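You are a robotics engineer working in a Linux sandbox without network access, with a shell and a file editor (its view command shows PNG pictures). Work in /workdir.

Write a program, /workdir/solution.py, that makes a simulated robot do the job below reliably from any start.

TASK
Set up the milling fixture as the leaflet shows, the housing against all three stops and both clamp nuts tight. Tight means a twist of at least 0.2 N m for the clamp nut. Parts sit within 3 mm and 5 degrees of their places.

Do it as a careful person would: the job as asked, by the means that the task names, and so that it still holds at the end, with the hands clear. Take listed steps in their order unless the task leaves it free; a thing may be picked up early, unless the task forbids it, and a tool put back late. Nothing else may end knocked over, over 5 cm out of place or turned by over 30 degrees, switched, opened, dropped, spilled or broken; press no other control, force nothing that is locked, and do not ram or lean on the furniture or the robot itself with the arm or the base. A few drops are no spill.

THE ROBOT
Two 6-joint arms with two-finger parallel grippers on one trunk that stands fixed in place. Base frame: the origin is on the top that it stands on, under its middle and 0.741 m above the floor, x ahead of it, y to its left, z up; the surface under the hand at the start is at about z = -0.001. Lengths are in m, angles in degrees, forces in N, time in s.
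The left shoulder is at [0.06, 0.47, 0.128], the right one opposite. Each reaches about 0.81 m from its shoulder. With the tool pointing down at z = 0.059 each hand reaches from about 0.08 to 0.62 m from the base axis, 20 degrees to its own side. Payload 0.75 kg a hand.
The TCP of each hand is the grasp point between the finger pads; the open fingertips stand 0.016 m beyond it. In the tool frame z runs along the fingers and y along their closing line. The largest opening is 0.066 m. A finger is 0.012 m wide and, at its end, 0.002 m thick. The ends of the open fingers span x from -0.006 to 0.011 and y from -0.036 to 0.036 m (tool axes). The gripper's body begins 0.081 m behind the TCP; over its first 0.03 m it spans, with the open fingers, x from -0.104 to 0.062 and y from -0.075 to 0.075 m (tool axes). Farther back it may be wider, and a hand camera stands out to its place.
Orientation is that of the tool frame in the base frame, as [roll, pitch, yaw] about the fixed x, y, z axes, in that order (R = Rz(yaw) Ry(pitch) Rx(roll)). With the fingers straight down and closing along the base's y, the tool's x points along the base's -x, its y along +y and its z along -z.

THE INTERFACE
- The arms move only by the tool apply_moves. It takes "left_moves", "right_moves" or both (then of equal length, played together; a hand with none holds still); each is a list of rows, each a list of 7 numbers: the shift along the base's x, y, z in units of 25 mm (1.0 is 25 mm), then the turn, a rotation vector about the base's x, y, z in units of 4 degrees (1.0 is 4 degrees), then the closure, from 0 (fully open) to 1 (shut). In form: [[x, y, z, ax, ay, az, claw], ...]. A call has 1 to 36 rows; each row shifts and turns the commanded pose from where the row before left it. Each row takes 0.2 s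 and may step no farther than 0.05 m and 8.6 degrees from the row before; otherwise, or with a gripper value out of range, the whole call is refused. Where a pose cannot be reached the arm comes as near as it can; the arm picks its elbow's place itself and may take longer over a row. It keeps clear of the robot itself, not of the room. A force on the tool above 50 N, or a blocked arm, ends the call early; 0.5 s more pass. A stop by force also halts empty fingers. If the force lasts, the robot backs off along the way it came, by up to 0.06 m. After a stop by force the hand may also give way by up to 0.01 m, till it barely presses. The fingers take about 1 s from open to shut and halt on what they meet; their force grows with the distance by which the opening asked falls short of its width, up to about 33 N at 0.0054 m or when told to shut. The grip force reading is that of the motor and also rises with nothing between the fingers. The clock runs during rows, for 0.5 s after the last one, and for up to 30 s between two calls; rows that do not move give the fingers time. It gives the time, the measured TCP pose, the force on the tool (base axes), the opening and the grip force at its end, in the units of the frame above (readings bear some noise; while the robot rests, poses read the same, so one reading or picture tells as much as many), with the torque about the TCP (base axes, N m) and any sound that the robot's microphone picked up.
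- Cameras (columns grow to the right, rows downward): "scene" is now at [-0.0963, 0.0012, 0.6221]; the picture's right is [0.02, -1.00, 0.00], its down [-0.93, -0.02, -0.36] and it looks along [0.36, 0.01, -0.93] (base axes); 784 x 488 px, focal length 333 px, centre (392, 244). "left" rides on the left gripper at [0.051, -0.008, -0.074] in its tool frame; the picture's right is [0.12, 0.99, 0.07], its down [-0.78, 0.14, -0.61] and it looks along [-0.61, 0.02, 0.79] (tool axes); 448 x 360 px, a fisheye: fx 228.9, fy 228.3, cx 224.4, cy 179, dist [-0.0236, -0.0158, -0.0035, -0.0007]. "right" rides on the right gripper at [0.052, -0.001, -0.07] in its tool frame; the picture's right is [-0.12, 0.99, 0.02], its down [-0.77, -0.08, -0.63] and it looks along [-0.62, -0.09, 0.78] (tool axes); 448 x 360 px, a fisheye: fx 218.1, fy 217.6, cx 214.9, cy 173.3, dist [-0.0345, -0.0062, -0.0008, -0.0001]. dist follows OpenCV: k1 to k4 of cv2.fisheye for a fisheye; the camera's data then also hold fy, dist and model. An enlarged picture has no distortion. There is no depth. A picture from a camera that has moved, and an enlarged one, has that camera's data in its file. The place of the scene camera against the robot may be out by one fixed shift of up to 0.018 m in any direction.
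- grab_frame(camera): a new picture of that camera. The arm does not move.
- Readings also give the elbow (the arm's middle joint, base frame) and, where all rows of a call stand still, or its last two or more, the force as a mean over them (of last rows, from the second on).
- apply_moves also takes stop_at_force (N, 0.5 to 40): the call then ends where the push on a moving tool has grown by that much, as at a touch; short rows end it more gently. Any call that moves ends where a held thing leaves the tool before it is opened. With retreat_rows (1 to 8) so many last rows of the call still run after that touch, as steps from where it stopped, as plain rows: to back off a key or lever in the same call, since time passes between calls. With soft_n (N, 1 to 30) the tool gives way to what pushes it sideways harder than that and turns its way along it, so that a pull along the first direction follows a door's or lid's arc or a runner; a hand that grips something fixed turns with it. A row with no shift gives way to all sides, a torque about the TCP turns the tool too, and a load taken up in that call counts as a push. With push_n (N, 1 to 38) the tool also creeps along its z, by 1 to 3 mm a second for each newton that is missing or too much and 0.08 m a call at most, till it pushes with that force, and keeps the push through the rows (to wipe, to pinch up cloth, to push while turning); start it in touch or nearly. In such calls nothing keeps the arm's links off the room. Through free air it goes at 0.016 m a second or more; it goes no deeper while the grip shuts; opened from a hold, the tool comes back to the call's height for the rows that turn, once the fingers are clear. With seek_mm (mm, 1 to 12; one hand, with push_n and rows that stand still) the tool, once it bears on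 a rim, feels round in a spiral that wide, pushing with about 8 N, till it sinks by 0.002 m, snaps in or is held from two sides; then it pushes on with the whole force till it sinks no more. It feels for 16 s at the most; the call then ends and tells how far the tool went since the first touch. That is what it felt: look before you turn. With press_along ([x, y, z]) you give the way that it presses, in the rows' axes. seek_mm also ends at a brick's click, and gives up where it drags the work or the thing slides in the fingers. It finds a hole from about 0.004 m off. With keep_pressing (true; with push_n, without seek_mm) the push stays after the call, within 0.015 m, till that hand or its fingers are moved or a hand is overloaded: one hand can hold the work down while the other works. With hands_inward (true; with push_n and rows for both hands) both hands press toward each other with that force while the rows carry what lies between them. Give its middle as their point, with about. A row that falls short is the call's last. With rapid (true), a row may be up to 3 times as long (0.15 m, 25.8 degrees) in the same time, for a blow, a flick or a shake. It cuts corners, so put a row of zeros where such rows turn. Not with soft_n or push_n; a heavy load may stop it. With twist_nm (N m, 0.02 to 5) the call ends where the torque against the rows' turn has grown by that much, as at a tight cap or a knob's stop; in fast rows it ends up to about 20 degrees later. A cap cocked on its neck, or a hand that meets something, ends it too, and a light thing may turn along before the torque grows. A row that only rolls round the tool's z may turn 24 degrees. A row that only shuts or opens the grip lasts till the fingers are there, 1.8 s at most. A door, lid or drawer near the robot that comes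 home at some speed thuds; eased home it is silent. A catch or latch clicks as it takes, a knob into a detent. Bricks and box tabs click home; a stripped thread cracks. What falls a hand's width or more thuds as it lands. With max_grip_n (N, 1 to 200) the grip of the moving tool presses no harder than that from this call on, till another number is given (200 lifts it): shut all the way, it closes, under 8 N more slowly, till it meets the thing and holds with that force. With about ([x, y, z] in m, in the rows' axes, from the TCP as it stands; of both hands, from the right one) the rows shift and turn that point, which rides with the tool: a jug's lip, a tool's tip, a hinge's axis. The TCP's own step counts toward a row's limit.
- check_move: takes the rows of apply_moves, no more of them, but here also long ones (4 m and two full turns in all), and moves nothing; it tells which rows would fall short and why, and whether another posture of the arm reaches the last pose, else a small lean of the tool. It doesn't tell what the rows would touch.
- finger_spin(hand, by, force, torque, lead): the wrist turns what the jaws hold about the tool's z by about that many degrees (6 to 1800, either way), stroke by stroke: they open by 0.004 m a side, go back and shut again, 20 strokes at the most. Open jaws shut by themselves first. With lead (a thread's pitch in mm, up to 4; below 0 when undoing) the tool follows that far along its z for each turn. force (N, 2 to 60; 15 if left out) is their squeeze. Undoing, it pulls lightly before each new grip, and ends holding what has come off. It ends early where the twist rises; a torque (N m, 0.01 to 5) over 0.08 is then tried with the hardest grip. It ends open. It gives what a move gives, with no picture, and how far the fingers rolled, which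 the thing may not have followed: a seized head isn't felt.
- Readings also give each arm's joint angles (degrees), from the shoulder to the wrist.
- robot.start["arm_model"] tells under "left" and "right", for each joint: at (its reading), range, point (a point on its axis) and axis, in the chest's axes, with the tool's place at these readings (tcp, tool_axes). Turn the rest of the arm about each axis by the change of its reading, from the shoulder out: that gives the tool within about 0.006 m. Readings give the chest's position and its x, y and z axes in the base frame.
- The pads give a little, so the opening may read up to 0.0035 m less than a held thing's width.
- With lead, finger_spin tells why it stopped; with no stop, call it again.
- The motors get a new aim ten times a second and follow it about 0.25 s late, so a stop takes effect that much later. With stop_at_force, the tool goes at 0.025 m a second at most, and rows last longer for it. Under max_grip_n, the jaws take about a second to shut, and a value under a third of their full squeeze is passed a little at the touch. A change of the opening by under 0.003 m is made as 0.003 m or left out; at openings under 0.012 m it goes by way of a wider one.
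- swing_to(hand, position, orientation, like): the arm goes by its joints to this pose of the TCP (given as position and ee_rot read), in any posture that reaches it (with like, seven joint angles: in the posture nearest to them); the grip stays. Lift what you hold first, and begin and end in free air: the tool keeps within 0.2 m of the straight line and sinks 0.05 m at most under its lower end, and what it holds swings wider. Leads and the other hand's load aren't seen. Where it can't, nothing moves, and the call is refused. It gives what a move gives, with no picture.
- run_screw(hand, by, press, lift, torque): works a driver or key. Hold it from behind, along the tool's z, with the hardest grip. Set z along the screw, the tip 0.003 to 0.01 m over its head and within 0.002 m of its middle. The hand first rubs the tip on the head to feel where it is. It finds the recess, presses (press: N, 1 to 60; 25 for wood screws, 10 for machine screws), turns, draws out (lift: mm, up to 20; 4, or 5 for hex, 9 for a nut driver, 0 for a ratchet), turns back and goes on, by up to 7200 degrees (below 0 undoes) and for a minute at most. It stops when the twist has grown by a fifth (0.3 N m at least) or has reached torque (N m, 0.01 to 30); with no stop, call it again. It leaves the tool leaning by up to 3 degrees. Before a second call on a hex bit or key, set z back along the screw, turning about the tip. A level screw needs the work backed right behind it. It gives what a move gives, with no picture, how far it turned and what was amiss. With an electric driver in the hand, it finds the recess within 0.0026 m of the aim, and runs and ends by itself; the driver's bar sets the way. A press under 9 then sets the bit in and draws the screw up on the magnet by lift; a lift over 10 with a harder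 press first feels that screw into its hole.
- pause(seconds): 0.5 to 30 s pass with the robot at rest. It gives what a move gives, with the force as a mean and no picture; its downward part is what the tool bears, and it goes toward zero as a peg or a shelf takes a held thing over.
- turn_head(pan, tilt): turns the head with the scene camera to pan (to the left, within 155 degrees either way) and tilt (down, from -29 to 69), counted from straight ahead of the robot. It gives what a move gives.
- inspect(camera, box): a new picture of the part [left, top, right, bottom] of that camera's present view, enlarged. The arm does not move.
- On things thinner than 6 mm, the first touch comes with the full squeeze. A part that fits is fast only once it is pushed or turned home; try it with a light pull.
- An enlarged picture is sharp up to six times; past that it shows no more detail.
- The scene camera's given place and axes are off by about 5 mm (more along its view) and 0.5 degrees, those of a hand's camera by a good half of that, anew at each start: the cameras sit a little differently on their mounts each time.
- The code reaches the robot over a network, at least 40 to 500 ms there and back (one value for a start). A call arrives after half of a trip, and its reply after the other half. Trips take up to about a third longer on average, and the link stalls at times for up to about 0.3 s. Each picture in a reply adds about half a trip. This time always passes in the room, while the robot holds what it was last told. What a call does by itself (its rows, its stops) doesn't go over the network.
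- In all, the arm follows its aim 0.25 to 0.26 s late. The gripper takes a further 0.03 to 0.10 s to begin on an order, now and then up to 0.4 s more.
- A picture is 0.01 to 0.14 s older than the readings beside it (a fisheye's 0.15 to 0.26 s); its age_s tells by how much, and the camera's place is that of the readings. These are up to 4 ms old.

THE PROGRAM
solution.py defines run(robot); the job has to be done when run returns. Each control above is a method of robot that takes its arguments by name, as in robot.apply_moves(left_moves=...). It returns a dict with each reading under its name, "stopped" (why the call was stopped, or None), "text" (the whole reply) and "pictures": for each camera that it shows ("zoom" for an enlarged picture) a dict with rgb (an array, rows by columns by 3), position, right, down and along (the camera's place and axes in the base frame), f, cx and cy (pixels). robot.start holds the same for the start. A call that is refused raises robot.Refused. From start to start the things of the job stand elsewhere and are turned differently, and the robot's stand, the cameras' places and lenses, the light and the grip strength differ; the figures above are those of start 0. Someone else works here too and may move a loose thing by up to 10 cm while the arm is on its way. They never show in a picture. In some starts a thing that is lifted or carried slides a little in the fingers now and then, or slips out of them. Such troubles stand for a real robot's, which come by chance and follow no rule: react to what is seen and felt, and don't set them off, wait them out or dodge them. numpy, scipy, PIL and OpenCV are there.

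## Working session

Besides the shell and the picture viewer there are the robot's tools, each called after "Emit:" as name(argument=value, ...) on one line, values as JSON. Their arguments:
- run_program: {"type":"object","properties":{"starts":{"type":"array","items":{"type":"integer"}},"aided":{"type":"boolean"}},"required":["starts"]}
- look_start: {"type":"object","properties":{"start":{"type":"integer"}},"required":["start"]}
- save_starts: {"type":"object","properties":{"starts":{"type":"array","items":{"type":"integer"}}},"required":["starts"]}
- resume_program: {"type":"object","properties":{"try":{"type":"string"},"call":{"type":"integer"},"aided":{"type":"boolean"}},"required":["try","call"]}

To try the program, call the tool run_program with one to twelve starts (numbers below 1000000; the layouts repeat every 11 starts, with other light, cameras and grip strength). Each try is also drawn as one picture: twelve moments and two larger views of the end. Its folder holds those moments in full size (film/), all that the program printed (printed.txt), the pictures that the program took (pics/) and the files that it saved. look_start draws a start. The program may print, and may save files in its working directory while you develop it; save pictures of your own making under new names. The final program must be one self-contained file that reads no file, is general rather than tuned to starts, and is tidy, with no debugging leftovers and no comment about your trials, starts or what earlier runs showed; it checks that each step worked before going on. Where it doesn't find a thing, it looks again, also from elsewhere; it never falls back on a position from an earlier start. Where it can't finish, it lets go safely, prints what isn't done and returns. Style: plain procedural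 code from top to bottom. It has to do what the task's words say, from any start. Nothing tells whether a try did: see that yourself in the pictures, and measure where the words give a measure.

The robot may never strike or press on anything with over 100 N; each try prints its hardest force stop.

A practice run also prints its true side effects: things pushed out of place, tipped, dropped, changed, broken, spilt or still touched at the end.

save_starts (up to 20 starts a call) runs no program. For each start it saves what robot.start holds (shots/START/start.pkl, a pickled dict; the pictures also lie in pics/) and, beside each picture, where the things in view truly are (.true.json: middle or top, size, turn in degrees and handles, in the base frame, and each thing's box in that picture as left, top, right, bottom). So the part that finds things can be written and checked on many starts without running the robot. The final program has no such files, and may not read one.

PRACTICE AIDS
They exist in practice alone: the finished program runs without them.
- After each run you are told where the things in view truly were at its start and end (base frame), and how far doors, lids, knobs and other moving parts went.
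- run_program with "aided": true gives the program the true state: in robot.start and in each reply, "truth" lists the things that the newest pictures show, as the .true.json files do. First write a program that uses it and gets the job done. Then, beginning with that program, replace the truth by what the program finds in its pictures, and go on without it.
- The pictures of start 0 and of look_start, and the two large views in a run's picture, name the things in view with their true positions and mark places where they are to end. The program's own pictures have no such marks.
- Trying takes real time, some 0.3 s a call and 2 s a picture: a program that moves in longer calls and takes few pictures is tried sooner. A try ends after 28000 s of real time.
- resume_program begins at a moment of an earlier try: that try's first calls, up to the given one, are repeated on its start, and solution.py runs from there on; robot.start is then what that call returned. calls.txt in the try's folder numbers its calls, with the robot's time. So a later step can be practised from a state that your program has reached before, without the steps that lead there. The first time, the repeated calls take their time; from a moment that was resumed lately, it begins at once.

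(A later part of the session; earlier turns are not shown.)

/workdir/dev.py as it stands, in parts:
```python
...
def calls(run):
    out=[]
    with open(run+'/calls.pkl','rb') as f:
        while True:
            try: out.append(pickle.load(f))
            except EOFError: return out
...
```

Emit:
run_program(starts=[58,59,60,61,62,63,64,65,66,67,68,69])

```text
start 58: the program ran to its end; ended at 2270 s after 1028 calls; force stops 0; side effects: none; picture: runs/049_start58/film.png
truly, at the start (base frame, m): fixture plate middle [0.171, -0.028, 0.037], turned -76.0 degrees; rest pad middle [0.182, 0.291, 0.015], turned -152.0 degrees; rest pad middle [0.062, 0.252, 0.015], turned -169.0 degrees; rest pad middle [0.182, 0.242, 0.015], turned -164.0 degrees; stop pin middle [0.072, 0.3, 0.022], turned -143.0 degrees; stop pin middle [0.053, 0.205, 0.022], turned 31.0 degrees; stop pin middle [0.182, 0.194, 0.022], turned 113.0 degrees; heel post middle [0.339, -0.187, 0.029], turned 170.0 degrees; heel post middle [0.348, -0.235, 0.029], turned -97.0 degrees; setting block middle [0.361, -0.302, 0.023], turned 101.0 degrees; bearing housing middle [0.218, -0.258, 0.01], turned -84.0 degrees; strap clamp middle [0.016, -0.238, 0.002], turned -87.0 degrees; strap clamp middle [0.214, -0.432, 0.002], turned -87.0 degrees; clamp nut middle [0.081, 0.139, 0.003], turned -111.0 degrees; clamp nut middle [-0.045, 0.083, 0.003], turned -42.0 degrees; leaflet middle [0.394, 0.109, 0.124], turned -77.0 degrees
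truly, at the end (base frame, m): fixture plate middle [0.171, -0.028, 0.037], turned -76.0 degrees; rest pad middle [0.145, 0.004, 0.017], turned 163.0 degrees; rest pad middle [0.18, -0.064, 0.017], turned -165.0 degrees; stop pin middle [0.137, 0.024, 0.024], turned -130.0 degrees; stop pin middle [0.199, 0.013, 0.024], turned 137.0 degrees; stop pin middle [0.215, -0.052, 0.024], turned 69.0 degrees; heel post middle [0.143, 0.084, 0.031], turned -130.0 degrees; heel post middle [0.198, -0.14, 0.031], turned -23.0 degrees; setting block middle [0.145, -0.117, 0.024], turned -76.0 degrees; bearing housing middle [0.171, -0.027, 0.043], turned -76.0 degrees; strap clamp middle [0.151, 0.05, 0.064], turned -76.0 degrees; strap clamp middle [0.19, -0.107, 0.064], turned 77.0 degrees; clamp nut middle [0.081, 0.139, 0.003], turned -111.0 degrees; clamp nut middle [-0.045, 0.083, 0.003], turned -42.0 degrees; heel block middle [0.351, -0.255, 0.005], turned -80.0 degrees; stop block middle [0.181, 0.246, 0.005], turned -90.0 degrees
Not done: the strap at (82, 0) mm on the plate.
Not done: the nut at (-82, 0) mm on the plate.
Not done: the nut at (82, 0) mm on the plate.

start 59: the program ran to its end; ended at 1217 s after 905 calls; force stops 0; side effects: none; picture: runs/049_start59/film.png
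truly, at the start (base frame, m): fixture plate middle [0.201, 0.024, 0.039], turned -89.0 degrees; rest pad middle [0.166, 0.323, 0.017], turned 16.0 degrees; rest pad middle [0.169, 0.277, 0.017], turned -39.0 degrees; rest pad middle [0.172, 0.23, 0.017], turned 39.0 degrees; stop pin middle [0.306, -0.14, 0.024], turned -2.0 degrees; stop pin middle [0.306, -0.186, 0.024], turned -20.0 degrees; stop pin middle [0.302, 0.335, 0.024], turned 51.0 degrees; heel post middle [0.301, 0.242, 0.031], turned 88.0 degrees; heel post middle [0.302, 0.288, 0.031], turned 37.0 degrees; setting block middle [0.307, -0.252, 0.025], turned 90.0 degrees; bearing housing middle [0.186, -0.242, 0.013], turned -59.0 degrees; strap clamp middle [0.009, -0.196, 0.005], turned -84.0 degrees; strap clamp middle [0.085, -0.224, 0.005], turned -98.0 degrees; clamp nut middle [0.033, 0.267, 0.006], turned -80.0 degrees; clamp nut middle [0.027, 0.173, 0.006], turned -53.0 degrees; leaflet middle [0.493, 0.078, 0.133], turned -96.0 degrees
truly, at the end (base frame, m): fixture plate middle [0.201, 0.023, 0.039], turned -89.0 degrees; rest pad middle [0.184, 0.059, 0.019], turned -28.0 degrees; rest pad middle [0.218, 0.059, 0.019], turned -38.0 degrees; rest pad middle [0.202, -0.012, 0.019], turned 54.0 degrees; stop pin middle [0.236, 0.056, 0.026], turned -113.0 degrees; stop pin middle [0.238, -0.007, 0.026], turned -20.0 degrees; stop pin middle [0.181, 0.08, 0.026], turned 35.0 degrees; heel post middle [0.203, -0.086, 0.033], turned 29.0 degrees; heel post middle [0.199, 0.134, 0.033], turned -8.0 degrees; setting block middle [0.158, -0.054, 0.026], turned -89.0 degrees; bearing housing middle [0.202, 0.025, 0.044], turned -89.0 degrees; strap clamp middle [0.2, 0.1, 0.064], turned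 -89.0 degrees; strap clamp middle [0.203, -0.054, 0.064], turned 91.0 degrees; clamp nut middle [0.2, 0.1, 0.077], turned -58.0 degrees; clamp nut middle [0.203, -0.053, 0.077], turned -114.0 degrees; stop block middle [0.3, 0.289, 0.008], turned -91.0 degrees

start 60: the program ran to its end; ended at 1130 s after 930 calls; force stops 0; side effects: none; picture: runs/049_start60/film.png
truly, at the start (base frame, m): fixture plate middle [0.208, -0.028, 0.038], turned -97.0 degrees; rest pad middle [0.153, 0.321, 0.015], turned -121.0 degrees; rest pad middle [0.142, 0.272, 0.015], turned -80.0 degrees; rest pad middle [0.262, 0.216, 0.015], turned 58.0 degrees; stop pin middle [0.277, -0.341, 0.022], turned -153.0 degrees; stop pin middle [0.13, 0.224, 0.022], turned 52.0 degrees; stop pin middle [0.281, 0.262, 0.022], turned 78.0 degrees; heel post middle [0.277, -0.291, 0.03], turned -85.0 degrees; heel post middle [0.3, 0.308, 0.03], turned -107.0 degrees; setting block middle [0.275, -0.411, 0.023], turned 89.0 degrees; bearing housing middle [0.174, -0.275, 0.01], turned -81.0 degrees; strap clamp middle [0.033, -0.188, 0.001], turned -84.0 degrees; strap clamp middle [-0.006, -0.31, 0.001], turned -73.0 degrees; clamp nut middle [-0.009, 0.277, 0.003], turned -89.0 degrees; clamp nut middle [0.059, 0.222, 0.003], turned -87.0 degrees; leaflet middle [0.468, 0.059, 0.121], turned -91.0 degrees
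truly, at the end (base frame, m): fixture plate middle [0.208, -0.028, 0.038], turned -97.0 degrees; rest pad middle [0.195, 0.012, 0.017], turned -173.0 degrees; rest pad middle [0.23, 0.008, 0.017], turned -88.0 degrees; rest pad middle [0.204, -0.065, 0.017], turned -145.0 degrees; stop pin middle [0.242, -0.066, 0.024], turned -175.0 degrees; stop pin middle [0.25, 0.001, 0.024], turned 135.0 degrees; stop pin middle [0.195, 0.035, 0.024], turned 27.0 degrees; heel post middle [0.194, -0.144, 0.032], turned -46.0 degrees; heel post middle [0.222, 0.089, 0.032], turned -174.0 degrees; setting block middle [0.151, -0.103, 0.025], turned -96.0 degrees; bearing housing middle [0.209, -0.026, 0.044], turned -97.0 degrees; strap clamp middle [0.218, 0.054, 0.065], turned -96.0 degrees; strap clamp middle [0.198, -0.109, 0.065], turned 84.0 degrees; clamp nut middle [0.218, 0.054, 0.078], turned 62.0 degrees; clamp nut middle [0.198, -0.109, 0.078], turned -57.0 degrees; heel block middle [0.271, -0.363, 0.005], turned -91.0 degrees

start 61: the program ran to its end; ended at 1202 s after 921 calls; force stops 0; side effects: none; picture: runs/049_start61/film.png
truly, at the start (base frame, m): fixture plate middle [0.209, -0.04, 0.045], turned -84.0 degrees; rest pad middle [0.148, 0.27, 0.02], turned -76.0 degrees; rest pad middle [0.181, 0.228, 0.02], turned 142.0 degrees; rest pad middle [0.213, 0.186, 0.02], turned 120.0 degrees; stop pin middle [0.317, 0.28, 0.028], turned -25.0 degrees; stop pin middle [0.322, 0.227, 0.028], turned 53.0 degrees; stop pin middle [0.327, 0.174, 0.028], turned 173.0 degrees; heel post middle [0.381, -0.225, 0.036], turned 82.0 degrees; heel post middle [0.387, -0.278, 0.036], turned 54.0 degrees; setting block middle [0.395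, -0.353, 0.029], turned 96.0 degrees; bearing housing middle [0.305, -0.32, 0.015], turned -78.0 degrees; strap clamp middle [0.189, -0.3, 0.006], turned -103.0 degrees; strap clamp middle [0.212, -0.42, 0.006], turned -29.0 degrees; clamp nut middle [0.036, 0.19, 0.007], turned -98.0 degrees; clamp nut middle [0.071, 0.116, 0.007], turned -106.0 degrees; leaflet middle [0.522, -0.051, 0.135], turned -86.0 degrees
truly, at the end (base frame, m): fixture plate middle [0.209, -0.04, 0.045], turned -84.0 degrees; rest pad middle [0.213, -0.08, 0.022], turned 110.0 degrees; stop pin middle [0.18, 0.022, 0.03], turned -34.0 degrees; stop pin middle [0.246, 0.0, 0.03], turned 88.0 degrees; stop pin middle [0.253, -0.072, 0.03], turned 175.0 degrees; heel post middle [0.197, 0.086, 0.038], turned 163.0 degrees; heel post middle [0.222, -0.165, 0.038], turned 120.0 degrees; setting block middle [0.167, -0.132, 0.031], turned -84.0 degrees; bearing housing middle [0.21, -0.039, 0.051], turned -84.0 degrees; strap clamp middle [0.2, 0.047, 0.074], turned -84.0 degrees; strap clamp middle [0.218, -0.127, 0.074], turned 96.0 degrees; clamp nut middle [0.2, 0.047, 0.088], turned -31.0 degrees; clamp nut middle [0.218, -0.127, 0.088], turned 69.0 degrees; heel block middle [0.385, -0.304, 0.01], turned -84.0 degrees; stop block middle [0.318, 0.229, 0.01], turned -84.0 degrees; pad block middle [0.177, 0.232, 0.01], turned -52.0 degrees

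start 62: the program ran to its end; ended at 1196 s after 1004 calls; force stops 0; side effects: none; picture: runs/049_start62/film.png
truly, at the start (base frame, m): fixture plate middle [0.193, -0.095, 0.035], turned -90.0 degrees; rest pad middle [0.342, 0.198, 0.013], turned -14.0 degrees; rest pad middle [0.178, 0.245, 0.013], turned 45.0 degrees; rest pad middle [0.195, 0.2, 0.013], turned 0.0 degrees; stop pin middle [0.359, 0.153, 0.02], turned -19.0 degrees; stop pin middle [0.323, -0.364, 0.02], turned 107.0 degrees; stop pin middle [0.161, 0.29, 0.02], turned 120.0 degrees; heel post middle [0.325, 0.243, 0.028], turned -64.0 degrees; heel post middle [0.317, -0.411, 0.028], turned 65.0 degrees; setting block middle [0.308, -0.478, 0.021], turned 82.0 degrees; bearing housing middle [0.143, -0.316, 0.009], turned -63.0 degrees; strap clamp middle [-0.005, -0.21, 0.0], turned -63.0 degrees; strap clamp middle [0.185, -0.518, 0.0], turned -85.0 degrees; clamp nut middle [0.052, 0.187, 0.002], turned -54.0 degrees; clamp nut middle [0.116, 0.099, 0.002], turned -62.0 degrees; test indicator case middle [0.589, 0.319, 0.01], turned -107.0 degrees
truly, at the end (base frame, m): fixture plate middle [0.193, -0.095, 0.035], turned -90.0 degrees; rest pad middle [0.192, -0.131, 0.015], turned -14.0 degrees; stop pin middle [0.229, -0.062, 0.022], turned 41.0 degrees; stop pin middle [0.229, -0.127, 0.022], turned 78.0 degrees; stop pin middle [0.173, -0.037, 0.022], turned 88.0 degrees; heel post middle [0.193, 0.019, 0.03], turned -110.0 degrees; heel post middle [0.192, -0.208, 0.03], turned 142.0 degrees; setting block middle [0.146, -0.173, 0.023], turned -91.0 degrees; bearing housing middle [0.193, -0.094, 0.041], turned -90.0 degrees; strap clamp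 middle [0.193, -0.015, 0.062], turned -90.0 degrees; strap clamp middle [0.192, -0.174, 0.062], turned 90.0 degrees; clamp nut middle [0.193, -0.016, 0.075], turned 15.0 degrees; clamp nut middle [0.192, -0.173, 0.075], turned 169.0 degrees; heel block middle [0.309, -0.433, 0.004], turned -96.0 degrees; pad block middle [0.177, 0.247, 0.004], turned -69.0 degrees; stop block middle [0.34, 0.2, 0.004], turned -69.0 degrees

start 63: the program ran to its end; ended at 1186 s after 949 calls; force stops 0; side effects: none; picture: runs/049_start63/film.png
truly, at the start (base frame, m): fixture plate middle [0.199, 0.017, 0.036], turned -89.0 degrees; rest pad middle [0.169, 0.354, 0.011], turned -8.0 degrees; rest pad middle [0.171, 0.301, 0.011], turned -26.0 degrees; rest pad middle [0.173, 0.248, 0.011], turned -5.0 degrees; stop pin middle [0.297, 0.394, 0.019], turned -50.0 degrees; stop pin middle [0.284, 0.343, 0.019], turned -175.0 degrees; stop pin middle [0.271, 0.291, 0.019], turned -60.0 degrees; heel post middle [0.324, -0.201, 0.027], turned -71.0 degrees; heel post middle [0.324, -0.254, 0.027], turned -36.0 degrees; setting block middle [0.325, -0.328, 0.02], turned 91.0 degrees; bearing housing middle [0.18, -0.214, 0.007], turned -121.0 degrees; strap clamp middle [0.018, -0.157, -0.003], turned -98.0 degrees; strap clamp middle [0.112, -0.313, -0.003], turned -119.0 degrees; clamp nut middle [0.018, 0.167, -0.001], turned -59.0 degrees; clamp nut middle [0.075, 0.173, -0.001], turned -82.0 degrees; leaflet middle [0.518, 0.058, 0.122], turned -86.0 degrees
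truly, at the end (base frame, m): fixture plate middle [0.199, 0.017, 0.036], turned -89.0 degrees; rest pad middle [0.179, 0.057, 0.013], turned -54.0 degrees; rest pad middle [0.217, 0.058, 0.013], turned -25.0 degrees; rest pad middle [0.199, -0.023, 0.013], turned 9.0 degrees; stop pin middle [0.175, 0.081, 0.021], turned -51.0 degrees; stop pin middle [0.239, 0.054, 0.021], turned -161.0 degrees; stop pin middle [0.24, -0.018, 0.021], turned 1.0 degrees; heel post middle [0.196, 0.143, 0.029], turned -41.0 degrees; heel post middle [0.2, -0.108, 0.029], turned 31.0 degrees; setting block middle [0.149, -0.07, 0.022], turned -90.0 degrees; bearing housing middle [0.199, 0.018, 0.042], turned -89.0 degrees; strap clamp middle [0.197, 0.104, 0.065], turned -89.0 degrees; strap clamp middle [0.2, -0.07, 0.065], turned 91.0 degrees; clamp nut middle [0.2, -0.07, 0.079], turned 83.0 degrees; clamp nut middle [0.197, 0.104, 0.079], turned -103.0 degrees; stop block middle [0.282, 0.344, 0.001], turned -104.0 degrees

start 64: the program ran to its end; ended at 1097 s after 932 calls; force stops 0; side effects: none; picture: runs/049_start64/film.png
truly, at the start (base frame, m): fixture plate middle [0.145, -0.011, 0.034], turned -82.0 degrees; rest pad middle [0.306, -0.136, 0.013], turned -110.0 degrees; rest pad middle [0.066, 0.305, 0.013], turned -172.0 degrees; rest pad middle [0.219, 0.295, 0.013], turned -59.0 degrees; stop pin middle [0.078, 0.213, 0.019], turned 15.0 degrees; stop pin middle [0.194, 0.256, 0.019], turned -73.0 degrees; stop pin middle [0.072, 0.259, 0.019], turned 145.0 degrees; heel post middle [0.169, 0.217, 0.027], turned -9.0 degrees; heel post middle [0.31, -0.182, 0.027], turned 5.0 degrees; setting block middle [0.316, -0.247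, 0.02], turned 95.0 degrees; bearing housing middle [0.199, -0.308, 0.008], turned -72.0 degrees; strap clamp middle [0.1, -0.275, 0.0], turned -60.0 degrees; strap clamp middle [0.0, -0.312, 0.0], turned -72.0 degrees; clamp nut middle [-0.074, 0.098, 0.002], turned -72.0 degrees; clamp nut middle [0.065, 0.137, 0.002], turned -125.0 degrees; leaflet middle [0.451, -0.016, 0.136], turned -85.0 degrees
truly, at the end (base frame, m):

start 65: the program ran to its end; ended at 1178 s after 933 calls; force stops 0; side effects: none; picture: runs/049_start65/film.png
truly, at the start (base frame, m): fixture plate middle [0.186, 0.007, 0.038], turned -84.0 degrees; rest pad middle [0.199, 0.319, 0.014], turned 22.0 degrees; rest pad middle [0.204, 0.266, 0.014], turned -56.0 degrees; rest pad middle [0.208, 0.213, 0.014], turned -10.0 degrees; stop pin middle [0.303, 0.255, 0.021], turned -115.0 degrees; stop pin middle [0.308, 0.202, 0.021], turned -76.0 degrees; stop pin middle [0.313, 0.149, 0.021], turned -87.0 degrees; heel post middle [0.35, -0.209, 0.03], turned -38.0 degrees; heel post middle [0.354, -0.262, 0.03], turned -29.0 degrees; setting block middle [0.36, -0.337, 0.022], turned 95.0 degrees; bearing housing middle [0.263, -0.282, 0.009], turned -101.0 degrees; strap clamp middle [0.02, -0.241, -0.001], turned -103.0 degrees; strap clamp middle [0.251, -0.404, -0.001], turned -89.0 degrees; clamp nut middle [0.07, 0.271, 0.001], turned -93.0 degrees; clamp nut middle [-0.041, 0.179, 0.001], turned -99.0 degrees; leaflet middle [0.505, -0.001, 0.117], turned -86.0 degrees
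truly, at the end (base frame, m): fixture plate middle [0.186, 0.007, 0.038], turned -84.0 degrees; rest pad middle [0.163, 0.045, 0.016], turned -39.0 degrees; rest pad middle [0.201, 0.049, 0.016], turned -62.0 degrees; rest pad middle [0.19, -0.034, 0.016], turned 11.0 degrees; stop pin middle [0.157, 0.068, 0.023], turned -123.0 degrees; stop pin middle [0.223, 0.047, 0.023], turned -40.0 degrees; stop pin middle [0.231, -0.025, 0.023], turned -28.0 degrees; heel post middle [0.173, 0.131, 0.032], turned 29.0 degrees; heel post middle [0.199, -0.118, 0.032], turned 39.0 degrees; setting block middle [0.145, -0.086, 0.024], turned -84.0 degrees; bearing housing middle [0.187, 0.008, 0.045], turned -84.0 degrees; strap clamp middle [0.177, 0.094, 0.067], turned -83.0 degrees; strap clamp middle [0.195, -0.08, 0.067], turned 95.0 degrees; clamp nut middle [0.177, 0.093, 0.082], turned -61.0 degrees; clamp nut middle [0.195, -0.08, 0.082], turned 20.0 degrees; heel block middle [0.352, -0.286, 0.004], turned -84.0 degrees

start 66: the program ran to its end; ended at 1361 s after 934 calls; force stops 0; side effects: none; picture: runs/049_start66/film.png
truly, at the start (base frame, m): fixture plate middle [0.202, 0.007, 0.04], turned -85.0 degrees; rest pad middle [0.136, 0.337, 0.018], turned 147.0 degrees; rest pad middle [0.221, 0.249, 0.018], turned -45.0 degrees; rest pad middle [0.116, 0.243, 0.018], turned 106.0 degrees; stop pin middle [0.217, 0.344, 0.024], turned -6.0 degrees; stop pin middle [0.219, 0.297, 0.024], turned -167.0 degrees; stop pin middle [0.126, 0.29, 0.024], turned 90.0 degrees; heel post middle [0.309, -0.182, 0.032], turned 157.0 degrees; heel post middle [0.312, -0.23, 0.032], turned 26.0 degrees; setting block middle [0.316, -0.297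, 0.025], turned 93.0 degrees; bearing housing middle [0.186, -0.215, 0.013], turned -73.0 degrees; strap clamp middle [0.059, -0.222, 0.005], turned -77.0 degrees; strap clamp middle [0.192, -0.346, 0.005], turned -121.0 degrees; clamp nut middle [0.035, 0.28, 0.006], turned -123.0 degrees; clamp nut middle [0.039, 0.124, 0.006], turned -87.0 degrees; leaflet middle [0.437, 0.117, 0.135], turned -96.0 degrees
truly, at the end (base frame, m): fixture plate middle [0.202, 0.007, 0.04], turned -85.0 degrees; rest pad middle [0.181, 0.042, 0.02], turned 92.0 degrees; rest pad middle [0.216, 0.044, 0.02], turned -24.0 degrees; rest pad middle [0.204, -0.03, 0.02], turned 141.0 degrees; stop pin middle [0.177, 0.063, 0.026], turned -15.0 degrees; stop pin middle [0.235, 0.043, 0.026], turned -133.0 degrees; stop pin middle [0.241, -0.023, 0.026], turned 127.0 degrees; heel post middle [0.192, 0.12, 0.034], turned -165.0 degrees; heel post middle [0.211, -0.106, 0.034], turned 76.0 degrees; setting block middle [0.162, -0.075, 0.027], turned -85.0 degrees; bearing housing middle [0.202, 0.008, 0.046], turned -85.0 degrees; strap clamp middle [0.195, 0.086, 0.066], turned -84.0 degrees; strap clamp middle [0.208, -0.072, 0.066], turned 95.0 degrees; clamp nut middle [0.195, 0.085, 0.079], turned 165.0 degrees; clamp nut middle [0.208, -0.071, 0.079], turned 157.0 degrees; stop block middle [0.217, 0.299, 0.009], turned -87.0 degrees

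start 67: the program ran to its end; ended at 1521 s after 976 calls; force stops 0; side effects: none; picture: runs/049_start67/film.png
truly, at the start (base frame, m): fixture plate middle [0.181, 0.053, 0.036], turned -82.0 degrees; rest pad middle [0.174, 0.353, 0.013], turned -122.0 degrees; rest pad middle [0.154, 0.306, 0.013], turned -112.0 degrees; rest pad middle [0.135, 0.258, 0.013], turned 99.0 degrees; stop pin middle [0.288, 0.307, 0.02], turned 177.0 degrees; stop pin middle [0.294, 0.256, 0.02], turned 154.0 degrees; stop pin middle [0.301, 0.205, 0.02], turned 82.0 degrees; heel post middle [0.371, -0.126, 0.028], turned -73.0 degrees; heel post middle [0.369, -0.177, 0.028], turned 25.0 degrees; setting block middle [0.365, -0.249, 0.021], turned 87.0 degrees; bearing housing middle [0.191, -0.263, 0.008], turned -88.0 degrees; strap clamp middle [0.019, -0.117, -0.001], turned -97.0 degrees; strap clamp middle [0.102, -0.295, -0.001], turned -106.0 degrees; clamp nut middle [0.008, 0.314, 0.0], turned -56.0 degrees; clamp nut middle [0.01, 0.173, 0.0], turned -104.0 degrees; leaflet middle [0.492, 0.191, 0.123], turned -78.0 degrees
truly, at the end (base frame, m): fixture plate middle [0.181, 0.053, 0.036], turned -82.0 degrees; rest pad middle [0.157, 0.089, 0.015], turned -175.0 degrees; rest pad middle [0.194, 0.094, 0.015], turned -119.0 degrees; rest pad middle [0.186, 0.014, 0.015], turned 123.0 degrees; stop pin middle [0.151, 0.112, 0.022], turned 154.0 degrees; stop pin middle [0.215, 0.093, 0.022], turned -168.0 degrees; stop pin middle [0.224, 0.024, 0.022], turned 120.0 degrees; heel post middle [0.165, 0.173, 0.03], turned -21.0 degrees; heel post middle [0.197, -0.067, 0.03], turned 78.0 degrees; setting block middle [0.143, -0.037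, 0.023], turned -83.0 degrees; bearing housing middle [0.181, 0.054, 0.043], turned -82.0 degrees; strap clamp middle [0.17, 0.137, 0.064], turned -81.0 degrees; strap clamp middle [0.192, -0.03, 0.064], turned 98.0 degrees; clamp nut middle [0.17, 0.136, 0.078], turned 5.0 degrees; clamp nut middle [0.192, -0.03, 0.078], turned 93.0 degrees; stop block middle [0.291, 0.258, 0.003], turned -82.0 degrees

start 68: the program ran to its end; ended at 1119 s after 904 calls; force stops 0; side effects: none; picture: runs/049_start68/film.png
truly, at the start (base frame, m): fixture plate middle [0.157, 0.0, 0.037], turned -86.0 degrees; rest pad middle [0.2, 0.308, 0.015], turned 26.0 degrees; rest pad middle [0.118, 0.244, 0.015], turned 97.0 degrees; rest pad middle [0.188, 0.262, 0.015], turned -38.0 degrees; stop pin middle [0.114, 0.291, 0.022], turned 68.0 degrees; stop pin middle [0.286, -0.274, 0.022], turned -166.0 degrees; stop pin middle [0.123, 0.197, 0.022], turned -128.0 degrees; heel post middle [0.276, -0.228, 0.029], turned -144.0 degrees; heel post middle [0.213, 0.353, 0.029], turned -76.0 degrees; setting block middle [0.3, -0.339, 0.022], turned 102.0 degrees; bearing housing middle [0.16, -0.278, 0.011], turned -115.0 degrees; strap clamp middle [-0.038, -0.199, 0.002], turned -65.0 degrees; strap clamp middle [0.103, -0.237, 0.002], turned -114.0 degrees; clamp nut middle [0.012, 0.267, 0.004], turned -50.0 degrees; clamp nut middle [0.037, 0.147, 0.004], turned -64.0 degrees; leaflet middle [0.391, 0.052, 0.14], turned -91.0 degrees
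truly, at the end (base frame, m): fixture plate middle [0.157, 0.0, 0.037], turned -86.0 degrees; rest pad middle [0.137, 0.034, 0.017], turned -30.0 degrees; rest pad middle [0.159, -0.036, 0.017], turned 86.0 degrees; rest pad middle [0.171, 0.037, 0.017], turned -3.0 degrees; stop pin middle [0.133, 0.056, 0.024], turned 60.0 degrees; stop pin middle [0.195, -0.029, 0.023], turned 152.0 degrees; stop pin middle [0.19, 0.035, 0.023], turned -48.0 degrees; heel post middle [0.165, -0.111, 0.031], turned -124.0 degrees; heel post middle [0.149, 0.111, 0.031], turned -131.0 degrees; setting block middle [0.117, -0.081, 0.024], turned -86.0 degrees; bearing housing middle [0.157, 0.001, 0.043], turned -86.0 degrees; strap clamp middle [0.151, 0.078, 0.062], turned -86.0 degrees; strap clamp middle [0.162, -0.077, 0.062], turned 95.0 degrees; clamp nut middle [0.151, 0.077, 0.075], turned -109.0 degrees; clamp nut middle [0.162, -0.077, 0.075], turned -20.0 degrees; heel block middle [0.289, -0.293, 0.006], turned -78.0 degrees

start 69: the program ran to its end; ended at 1280 s after 1002 calls; force stops 0; side effects: none; picture: runs/049_start69/film.png
truly, at the start (base frame, m): fixture plate middle [0.171, -0.028, 0.037], turned -76.0 degrees; rest pad middle [0.182, 0.291, 0.015], turned -152.0 degrees; rest pad middle [0.062, 0.252, 0.015], turned -169.0 degrees; rest pad middle [0.182, 0.242, 0.015], turned -164.0 degrees; stop pin middle [0.072, 0.3, 0.022], turned -143.0 degrees; stop pin middle [0.053, 0.205, 0.022], turned 31.0 degrees; stop pin middle [0.182, 0.194, 0.022], turned 113.0 degrees; heel post middle [0.339, -0.187, 0.029], turned 170.0 degrees; heel post middle [0.348, -0.235, 0.029], turned -97.0 degrees; setting block middle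 [0.361, -0.302, 0.023], turned 101.0 degrees; bearing housing middle [0.218, -0.258, 0.01], turned -84.0 degrees; strap clamp middle [0.016, -0.238, 0.002], turned -87.0 degrees; strap clamp middle [0.214, -0.432, 0.002], turned -87.0 degrees; clamp nut middle [0.081, 0.139, 0.003], turned -111.0 degrees; clamp nut middle [-0.045, 0.083, 0.003], turned -42.0 degrees; leaflet middle [0.394, 0.109, 0.124], turned -77.0 degrees
truly, at the end (base frame, m): fixture plate middle [0.171, -0.028, 0.037], turned -76.0 degrees; rest pad middle [0.145, 0.004, 0.017], turned 162.0 degrees; rest pad middle [0.179, -0.064, 0.017], turned -164.0 degrees; stop pin middle [0.137, 0.024, 0.024], turned -132.0 degrees; stop pin middle [0.199, 0.013, 0.024], turned 137.0 degrees; stop pin middle [0.215, -0.051, 0.024], turned 70.0 degrees; heel post middle [0.144, 0.084, 0.031], turned -131.0 degrees; heel post middle [0.198, -0.14, 0.031], turned -21.0 degrees; setting block middle [0.145, -0.117, 0.024], turned -75.0 degrees; bearing housing middle [0.171, -0.027, 0.043], turned -76.0 degrees; strap clamp middle [0.152, 0.05, 0.064], turned -76.0 degrees; strap clamp middle [0.19, -0.106, 0.064], turned 104.0 degrees; clamp nut middle [0.152, 0.049, 0.077], turned -51.0 degrees; clamp nut middle [0.19, -0.106, 0.077], turned -13.0 degrees; heel block middle [0.348, -0.256, 0.005], turned -77.0 degrees; stop block middle [0.18, 0.247, 0.005], turned -89.0 degrees
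```

View /workdir/runs/049_start58/film.png

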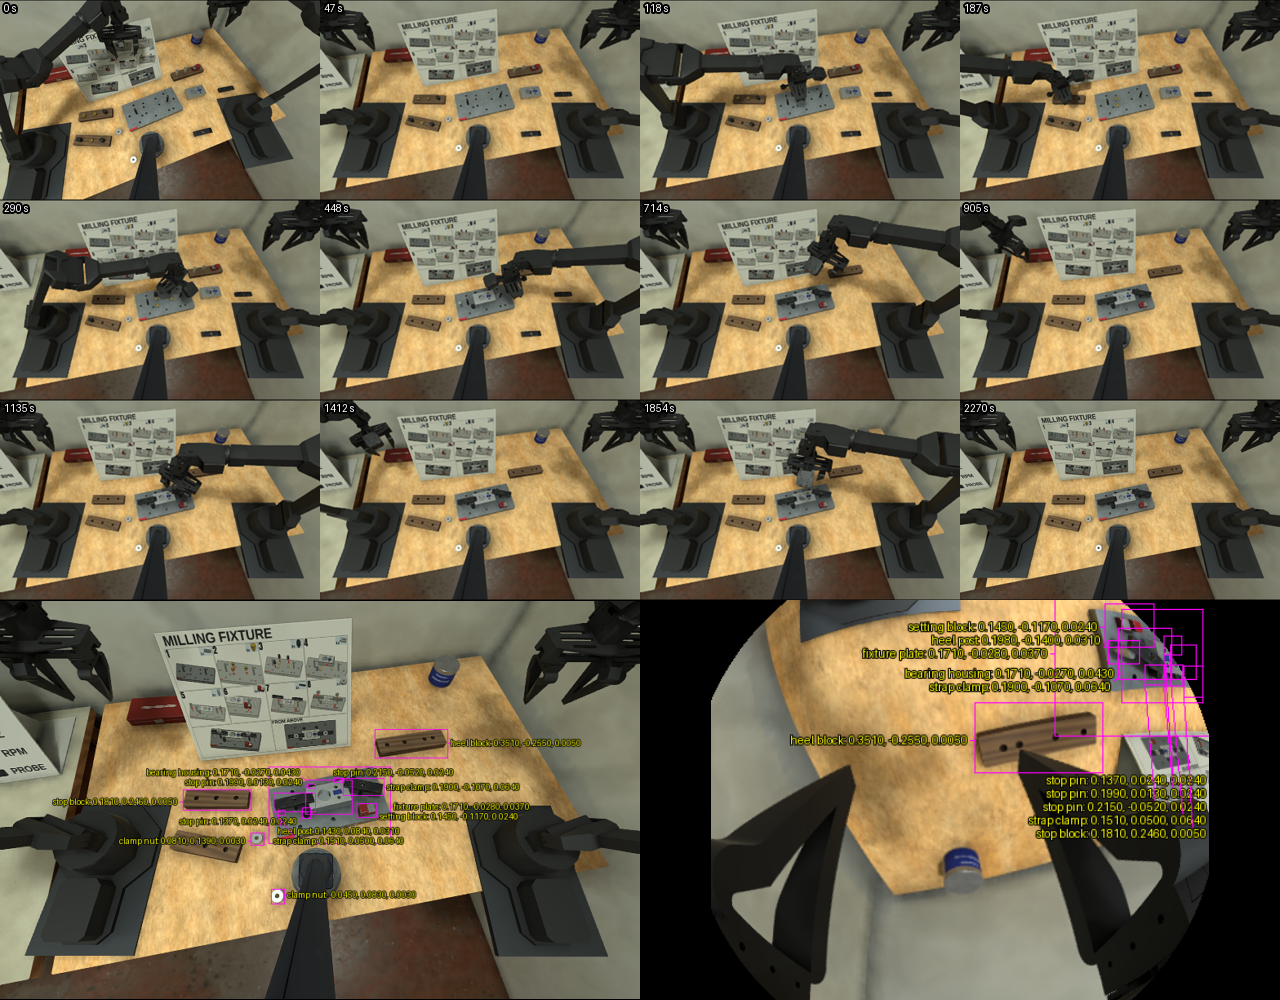

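View /workdir/runs/049_start64/film.png

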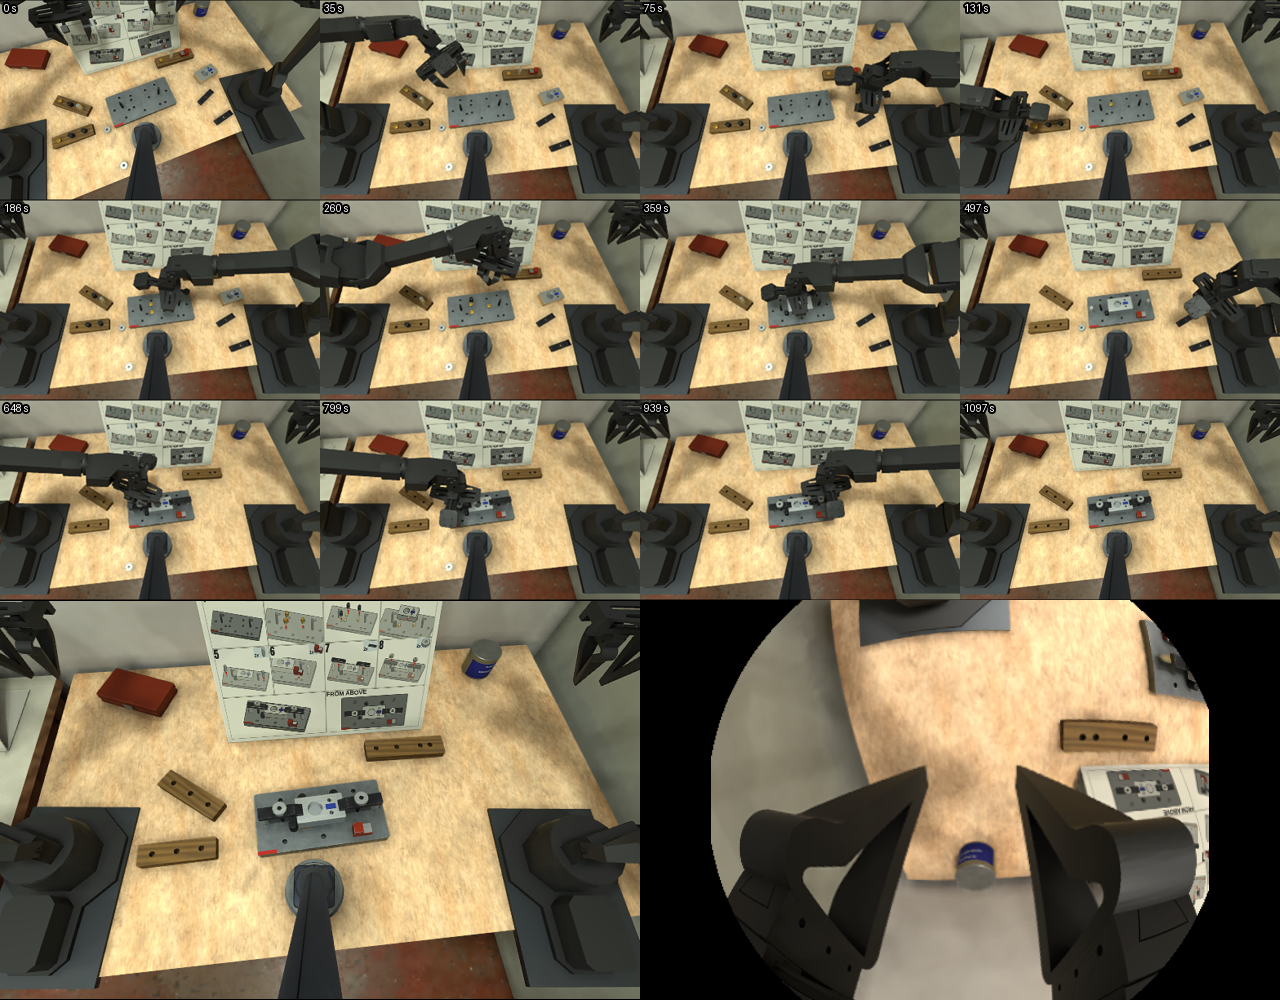

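```bash
cd /workdir; python3 - <<'E'
import itertools
for s in range(58,70):
    L=[l.split() for l in open(f'runs/049_start{s}/calls.txt') if l.split() and l.split()[0].isdigit()]
    out=[]
    for k,g in itertools.groupby(L,key=lambda l:l[3]):
        g=list(g)
        if k=='inspect' and len(g)>=8: out.append((g[0][0],g[0][1]))
    print(s,out[1:],open(f'runs/049_start{s}/printed.txt').read().strip()[:60])
E
ls runs/049_start58/pics | tail -5; ls runs/049_start58/pics | wc -l
```

```text
58 [('570', '596.8'), ('685', '1017.4'), ('797', '1416.2'), ('910', '1831.5')] Not done: the strap at (82, 0) mm on the plate.
Not done: th
59 [] 
60 [] 
61 [] 
62 [] 
63 [('455', '495.3')] 
64 [] 
65 [] 
66 [] 
67 [] 
68 [('287', '328.7')] 
69 [] 
992_zoom.png
995_zoom.json
995_zoom.png
998_zoom.json
998_zoom.png
662
```

```bash
cd /workdir && sed -n 520,600p runs/049_start58/calls.txt | awk '{printf "%s:%s:%s ",$1,$2,substr($4,1,3)}'; echo; ls runs/049_start58/pics/5[3-9]*.png | xargs -n1 basename | tr '\n' ' '; cat mont.py
```

```text
520:545.4:che 521:545.5:che 522:545.6:che 523:545.8:che 524:545.9:che 525:546.0:che 526:546.1:che 527:546.2:che 528:550.5:app 529:552.3:app 530:552.5:ins 531:554.3:app 532:554.4:ins 533:555.5:app 534:556.9:app 535:557.7:app 536:558.5:app 537:559.4:app 538:560.4:app 539:560.5:ins 540:561.8:app 541:563.2:app 542:569.5:app 543:571.1:app 544:571.2:ins 545:571.6:ins 546:573.4:app 547:573.5:ins 548:574.0:ins 549:575.0:app 550:575.8:app 551:576.6:app 552:577.4:app 553:578.9:app 554:579.7:app 555:580.5:app 556:581.3:app 557:582.1:app 558:583.4:app 559:584.4:app 560:585.2:app 561:586.0:app 562:586.9:app 563:587.9:app 564:589.1:app 565:590.3:app 566:590.5:ins 567:590.8:ins 568:592.0:app 569:596.6:app 570:596.8:ins 571:597.0:ins 572:597.2:ins 573:597.4:ins 574:597.6:ins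 575:597.9:ins 576:598.0:ins 577:598.3:ins 578:598.5:ins 579:598.7:ins 580:621.8:app 581:621.9:ins 582:626.3:app 583:626.4:ins 584:644.5:app 585:645.9:app 586:646.0:ins 587:650.2:app 588:651.6:app 589:651.8:ins 590:665.1:app 591:669.4:app 592:669.5:ins 593:673.9:app 594:674.0:ins 595:690.3:app 596:690.4:ins 597:697.3:app 598:697.4:ins 599:713.9:app 600:714.0:ins 
536_zoom.png 537_zoom.png 574_zoom.png 577_zoom.png 584_zoom.png 589_zoom.png 590_zoom.png 592_zoom.png 593_zoom.png import sys,cv2,numpy as np
def mont(files,out,cols=2,scale=1.0,label=True):
    ims=[cv2.imread(f) if isinstance(f,str) else f for f in files]
    ims=[cv2.resize(i,None,fx=scale,fy=scale,interpolation=cv2.INTER_AREA if scale<1 else cv2.INTER_CUBIC) if scale!=1 else i for i in ims]
    h=max(i.shape[0] for i in ims); w=max(i.shape[1] for i in ims)
    rows=(len(ims)+cols-1)//cols
    M=np.zeros((rows*h,cols*w,3),np.uint8)
    for k,i in enumerate(ims):
        i=i.copy()
        if label and isinstance(files[k],str): cv2.putText(i,files[k].split('/')[-1][:-4],(3,14),0,0.45,(0,255,255),1)
        M[k//cols*h:k//cols*h+i.shape[0],k%cols*w:k%cols*w+i.shape[1]]=i
    cv2.imwrite(out,M)
if __name__=='__main__':
    mont(sys.argv[4:],sys.argv[1],int(sys.argv[2]),float(sys.argv[3]))
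```

```bash
cd /workdir && cat runs/049_start58/pics/537_zoom.json | head -c 500; echo; ls runs/049_start58/pics/*.png | xargs -n1 basename | sed 's/_zoom.png//' | sort -n | awk '$1>440 && $1<760' | tr '\n' ' '
```

```text
{"position": [0.1687, 0.0003, 0.1901], "right": [-0.9669, -0.2417, 0.0814], "down": [-0.1495, 0.7957, 0.587], "along": [-0.2066, 0.5553, -0.8055], "f": 488.8, "cx": 277.3, "cy": 415.5, "age_s": 0.221}
442 443 459 460 465 467 475 480 481 483 484 499 500 505 507 513 519 520 522 523 536 537 574 577 584 589 590 592 593 612 613 616 617 618 619 620 621 622 623 624 625 628 630 633 636 640 642 644 646 649 651 654 656 660 663 665 668 670 673 676 678 682 685 691 694 697 700 704 707 710 713 718 722 727 730 733 736 740 741 742 743 744 745 746 747 748 749 751 753 756 
```

```bash
cd /workdir && P=runs/049_start58/pics; python3 mont.py v/a.png 4 0.5 $P/{574,577,584,589,590,592,593,612,613,616,628,630}_zoom.png; python3 -c "
import cv2;print(cv2.imread('/workdir/v/a.png').shape)"
```

```text
(732, 1568, 3)
```

View /workdir/v/a.png

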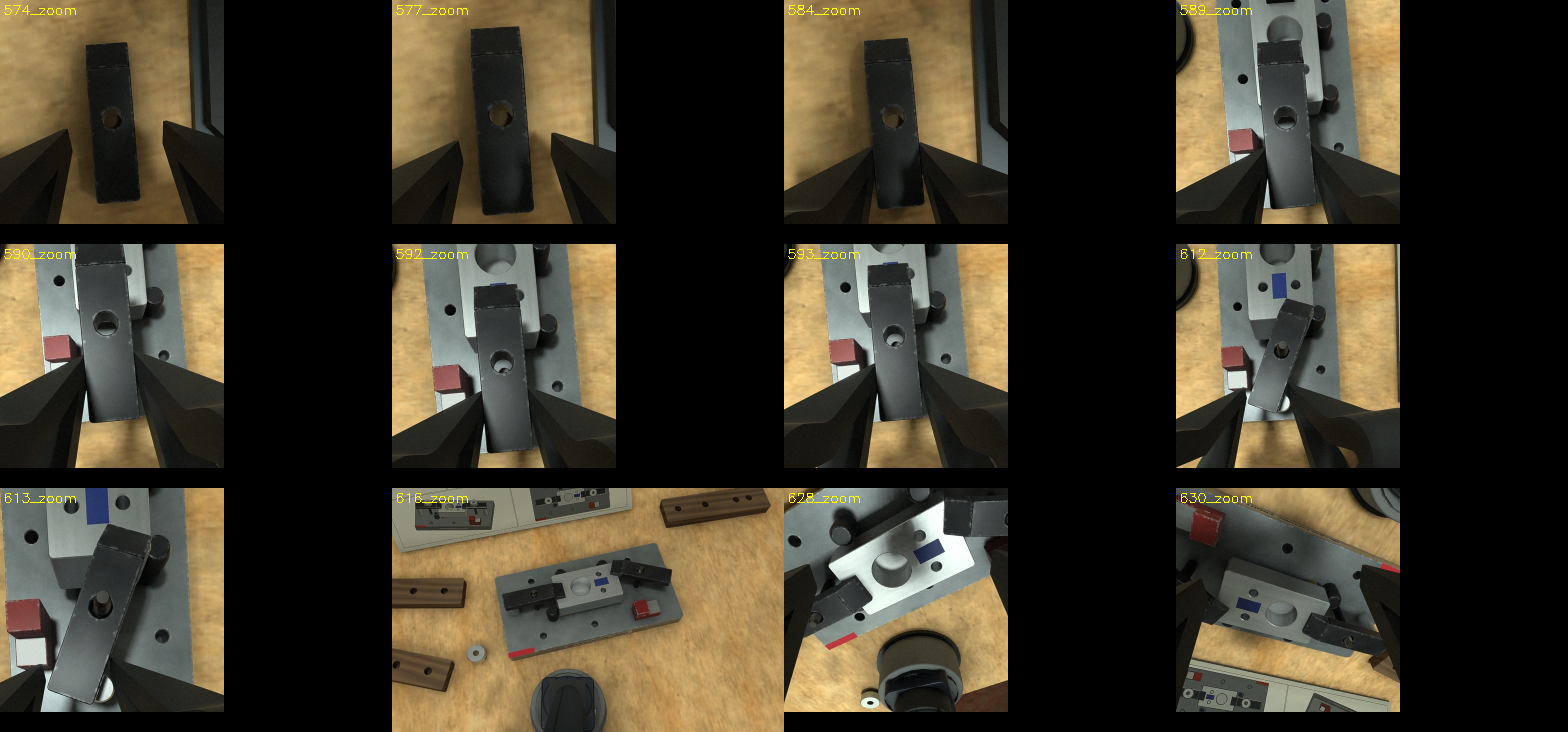

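```bash
cd /workdir && cat > solution.py <<'E'
def run(robot):
    print(" | ".join(l for l in robot.start["text"].split("\n") if "right" in l and "elbow" not in l))
    robot.grab_frame(camera="right")
    robot.pause(seconds=2)
    robot.grab_frame(camera="right")
E
```

```text
(no output)
```

Emit:
resume_program(try="049_start58", call=561)

```text
start 58: the program ran to its end; ended at 589 s after 3 calls; force stops 0; side effects: fixture strap is still touched; picture: runs/050_start58/film.png
truly, at the start (base frame, m): fixture plate middle [0.171, -0.028, 0.037], turned -76.0 degrees; rest pad middle [0.182, 0.291, 0.015], turned -152.0 degrees; rest pad middle [0.062, 0.252, 0.015], turned -169.0 degrees; rest pad middle [0.182, 0.242, 0.015], turned -164.0 degrees; stop pin middle [0.072, 0.3, 0.022], turned -143.0 degrees; stop pin middle [0.053, 0.205, 0.022], turned 31.0 degrees; stop pin middle [0.182, 0.194, 0.022], turned 113.0 degrees; heel post middle [0.339, -0.187, 0.029], turned 170.0 degrees; heel post middle [0.348, -0.235, 0.029], turned -97.0 degrees; setting block middle [0.361, -0.302, 0.023], turned 101.0 degrees; bearing housing middle [0.218, -0.258, 0.01], turned -84.0 degrees; strap clamp middle [0.016, -0.238, 0.002], turned -87.0 degrees; strap clamp middle [0.214, -0.432, 0.002], turned -87.0 degrees; clamp nut middle [0.081, 0.139, 0.003], turned -111.0 degrees; clamp nut middle [-0.045, 0.083, 0.003], turned -42.0 degrees; leaflet middle [0.394, 0.109, 0.124], turned -77.0 degrees
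truly, at the end (base frame, m): fixture plate middle [0.171, -0.028, 0.037], turned -76.0 degrees; rest pad middle [0.145, 0.004, 0.017], turned 163.0 degrees; rest pad middle [0.18, -0.064, 0.017], turned -165.0 degrees; stop pin middle [0.137, 0.024, 0.024], turned -130.0 degrees; stop pin middle [0.199, 0.013, 0.024], turned 137.0 degrees; stop pin middle [0.215, -0.052, 0.024], turned 69.0 degrees; heel post middle [0.143, 0.084, 0.031], turned -130.0 degrees; heel post middle [0.198, -0.14, 0.031], turned -22.0 degrees; setting block middle [0.145, -0.117, 0.024], turned -76.0 degrees; bearing housing middle [0.171, -0.027, 0.043], turned -76.0 degrees; strap clamp middle [0.151, 0.05, 0.064], turned -76.0 degrees; strap clamp middle [0.19, -0.106, 0.064], turned 103.0 degrees; clamp nut middle [0.081, 0.139, 0.003], turned -111.0 degrees; clamp nut middle [-0.045, 0.083, 0.003], turned -42.0 degrees; heel block middle [0.351, -0.255, 0.005], turned -80.0 degrees; leaflet middle [0.394, 0.109, 0.124], turned -77.0 degrees
right_position: [0.1973, -0.1351, 0.0715] | right_ee_rot: [-179.7, -38.8, 106.7] | right_ft_force: [0.7, -4.0, 17.6] | right_torque: [0.0, 0.01, 0.05] | right_grip_width: 0.0229 | right_finger_force: 33.1 | right_joint angles: [51.0, -0.9, 0.0, 133.2, 56.8, 38.5, 81.0] | right joints allow a turn about the tool's z of: [90.0, -250.0]
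```

Emit:
resume_program(try="049_start58", call=563)

```text
start 58: the program ran to its end; ended at 591 s after 3 calls; force stops 0; side effects: the hand isn't clear of fixture strap; picture: runs/051_start58/film.png
truly, at the start (base frame, m): fixture plate middle [0.171, -0.028, 0.037], turned -76.0 degrees; rest pad middle [0.182, 0.291, 0.015], turned -152.0 degrees; rest pad middle [0.062, 0.252, 0.015], turned -169.0 degrees; rest pad middle [0.182, 0.242, 0.015], turned -164.0 degrees; stop pin middle [0.072, 0.3, 0.022], turned -143.0 degrees; stop pin middle [0.053, 0.205, 0.022], turned 31.0 degrees; stop pin middle [0.182, 0.194, 0.022], turned 113.0 degrees; heel post middle [0.339, -0.187, 0.029], turned 170.0 degrees; heel post middle [0.348, -0.235, 0.029], turned -97.0 degrees; setting block middle [0.361, -0.302, 0.023], turned 101.0 degrees; bearing housing middle [0.218, -0.258, 0.01], turned -84.0 degrees; strap clamp middle [0.016, -0.238, 0.002], turned -87.0 degrees; strap clamp middle [0.214, -0.432, 0.002], turned -87.0 degrees; clamp nut middle [0.081, 0.139, 0.003], turned -111.0 degrees; clamp nut middle [-0.045, 0.083, 0.003], turned -42.0 degrees; leaflet middle [0.394, 0.109, 0.124], turned -77.0 degrees
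truly, at the end (base frame, m): fixture plate middle [0.171, -0.028, 0.037], turned -76.0 degrees; rest pad middle [0.179, 0.012, 0.017], turned -154.0 degrees; stop pin middle [0.137, 0.024, 0.024], turned -130.0 degrees; stop pin middle [0.199, 0.013, 0.024], turned 137.0 degrees; stop pin middle [0.215, -0.052, 0.024], turned 69.0 degrees; heel post middle [0.143, 0.084, 0.031], turned -130.0 degrees; heel post middle [0.198, -0.14, 0.031], turned -22.0 degrees; setting block middle [0.145, -0.117, 0.024], turned -76.0 degrees; bearing housing middle [0.171, -0.027, 0.043], turned -76.0 degrees; strap clamp middle [0.151, 0.05, 0.064], turned -76.0 degrees; strap clamp middle [0.19, -0.106, 0.064], turned 104.0 degrees; clamp nut middle [0.081, 0.139, 0.003], turned -111.0 degrees; clamp nut middle [-0.045, 0.083, 0.003], turned -42.0 degrees; heel block middle [0.351, -0.255, 0.005], turned -80.0 degrees; leaflet middle [0.394, 0.109, 0.124], turned -77.0 degrees; stop block middle [0.181, 0.246, 0.005], turned -90.0 degrees
right_position: [0.1948, -0.1389, 0.0675] | right_ee_rot: [-179.0, -38.3, 106.9] | right_ft_force: [-0.2, 1.0, 1.2] | right_mean force: [0.81, 0.88, 2.0] | right_torque: [0.02, -0.01, -0.1] | right_grip_width: 0.0338 | right_finger_force: 0.0 | right_joint angles: [50.8, -0.7, 0.0, 133.7, 56.6, 38.9, 80.4] | right joints allow a turn about the tool's z of: [90.0, -250.0]
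```

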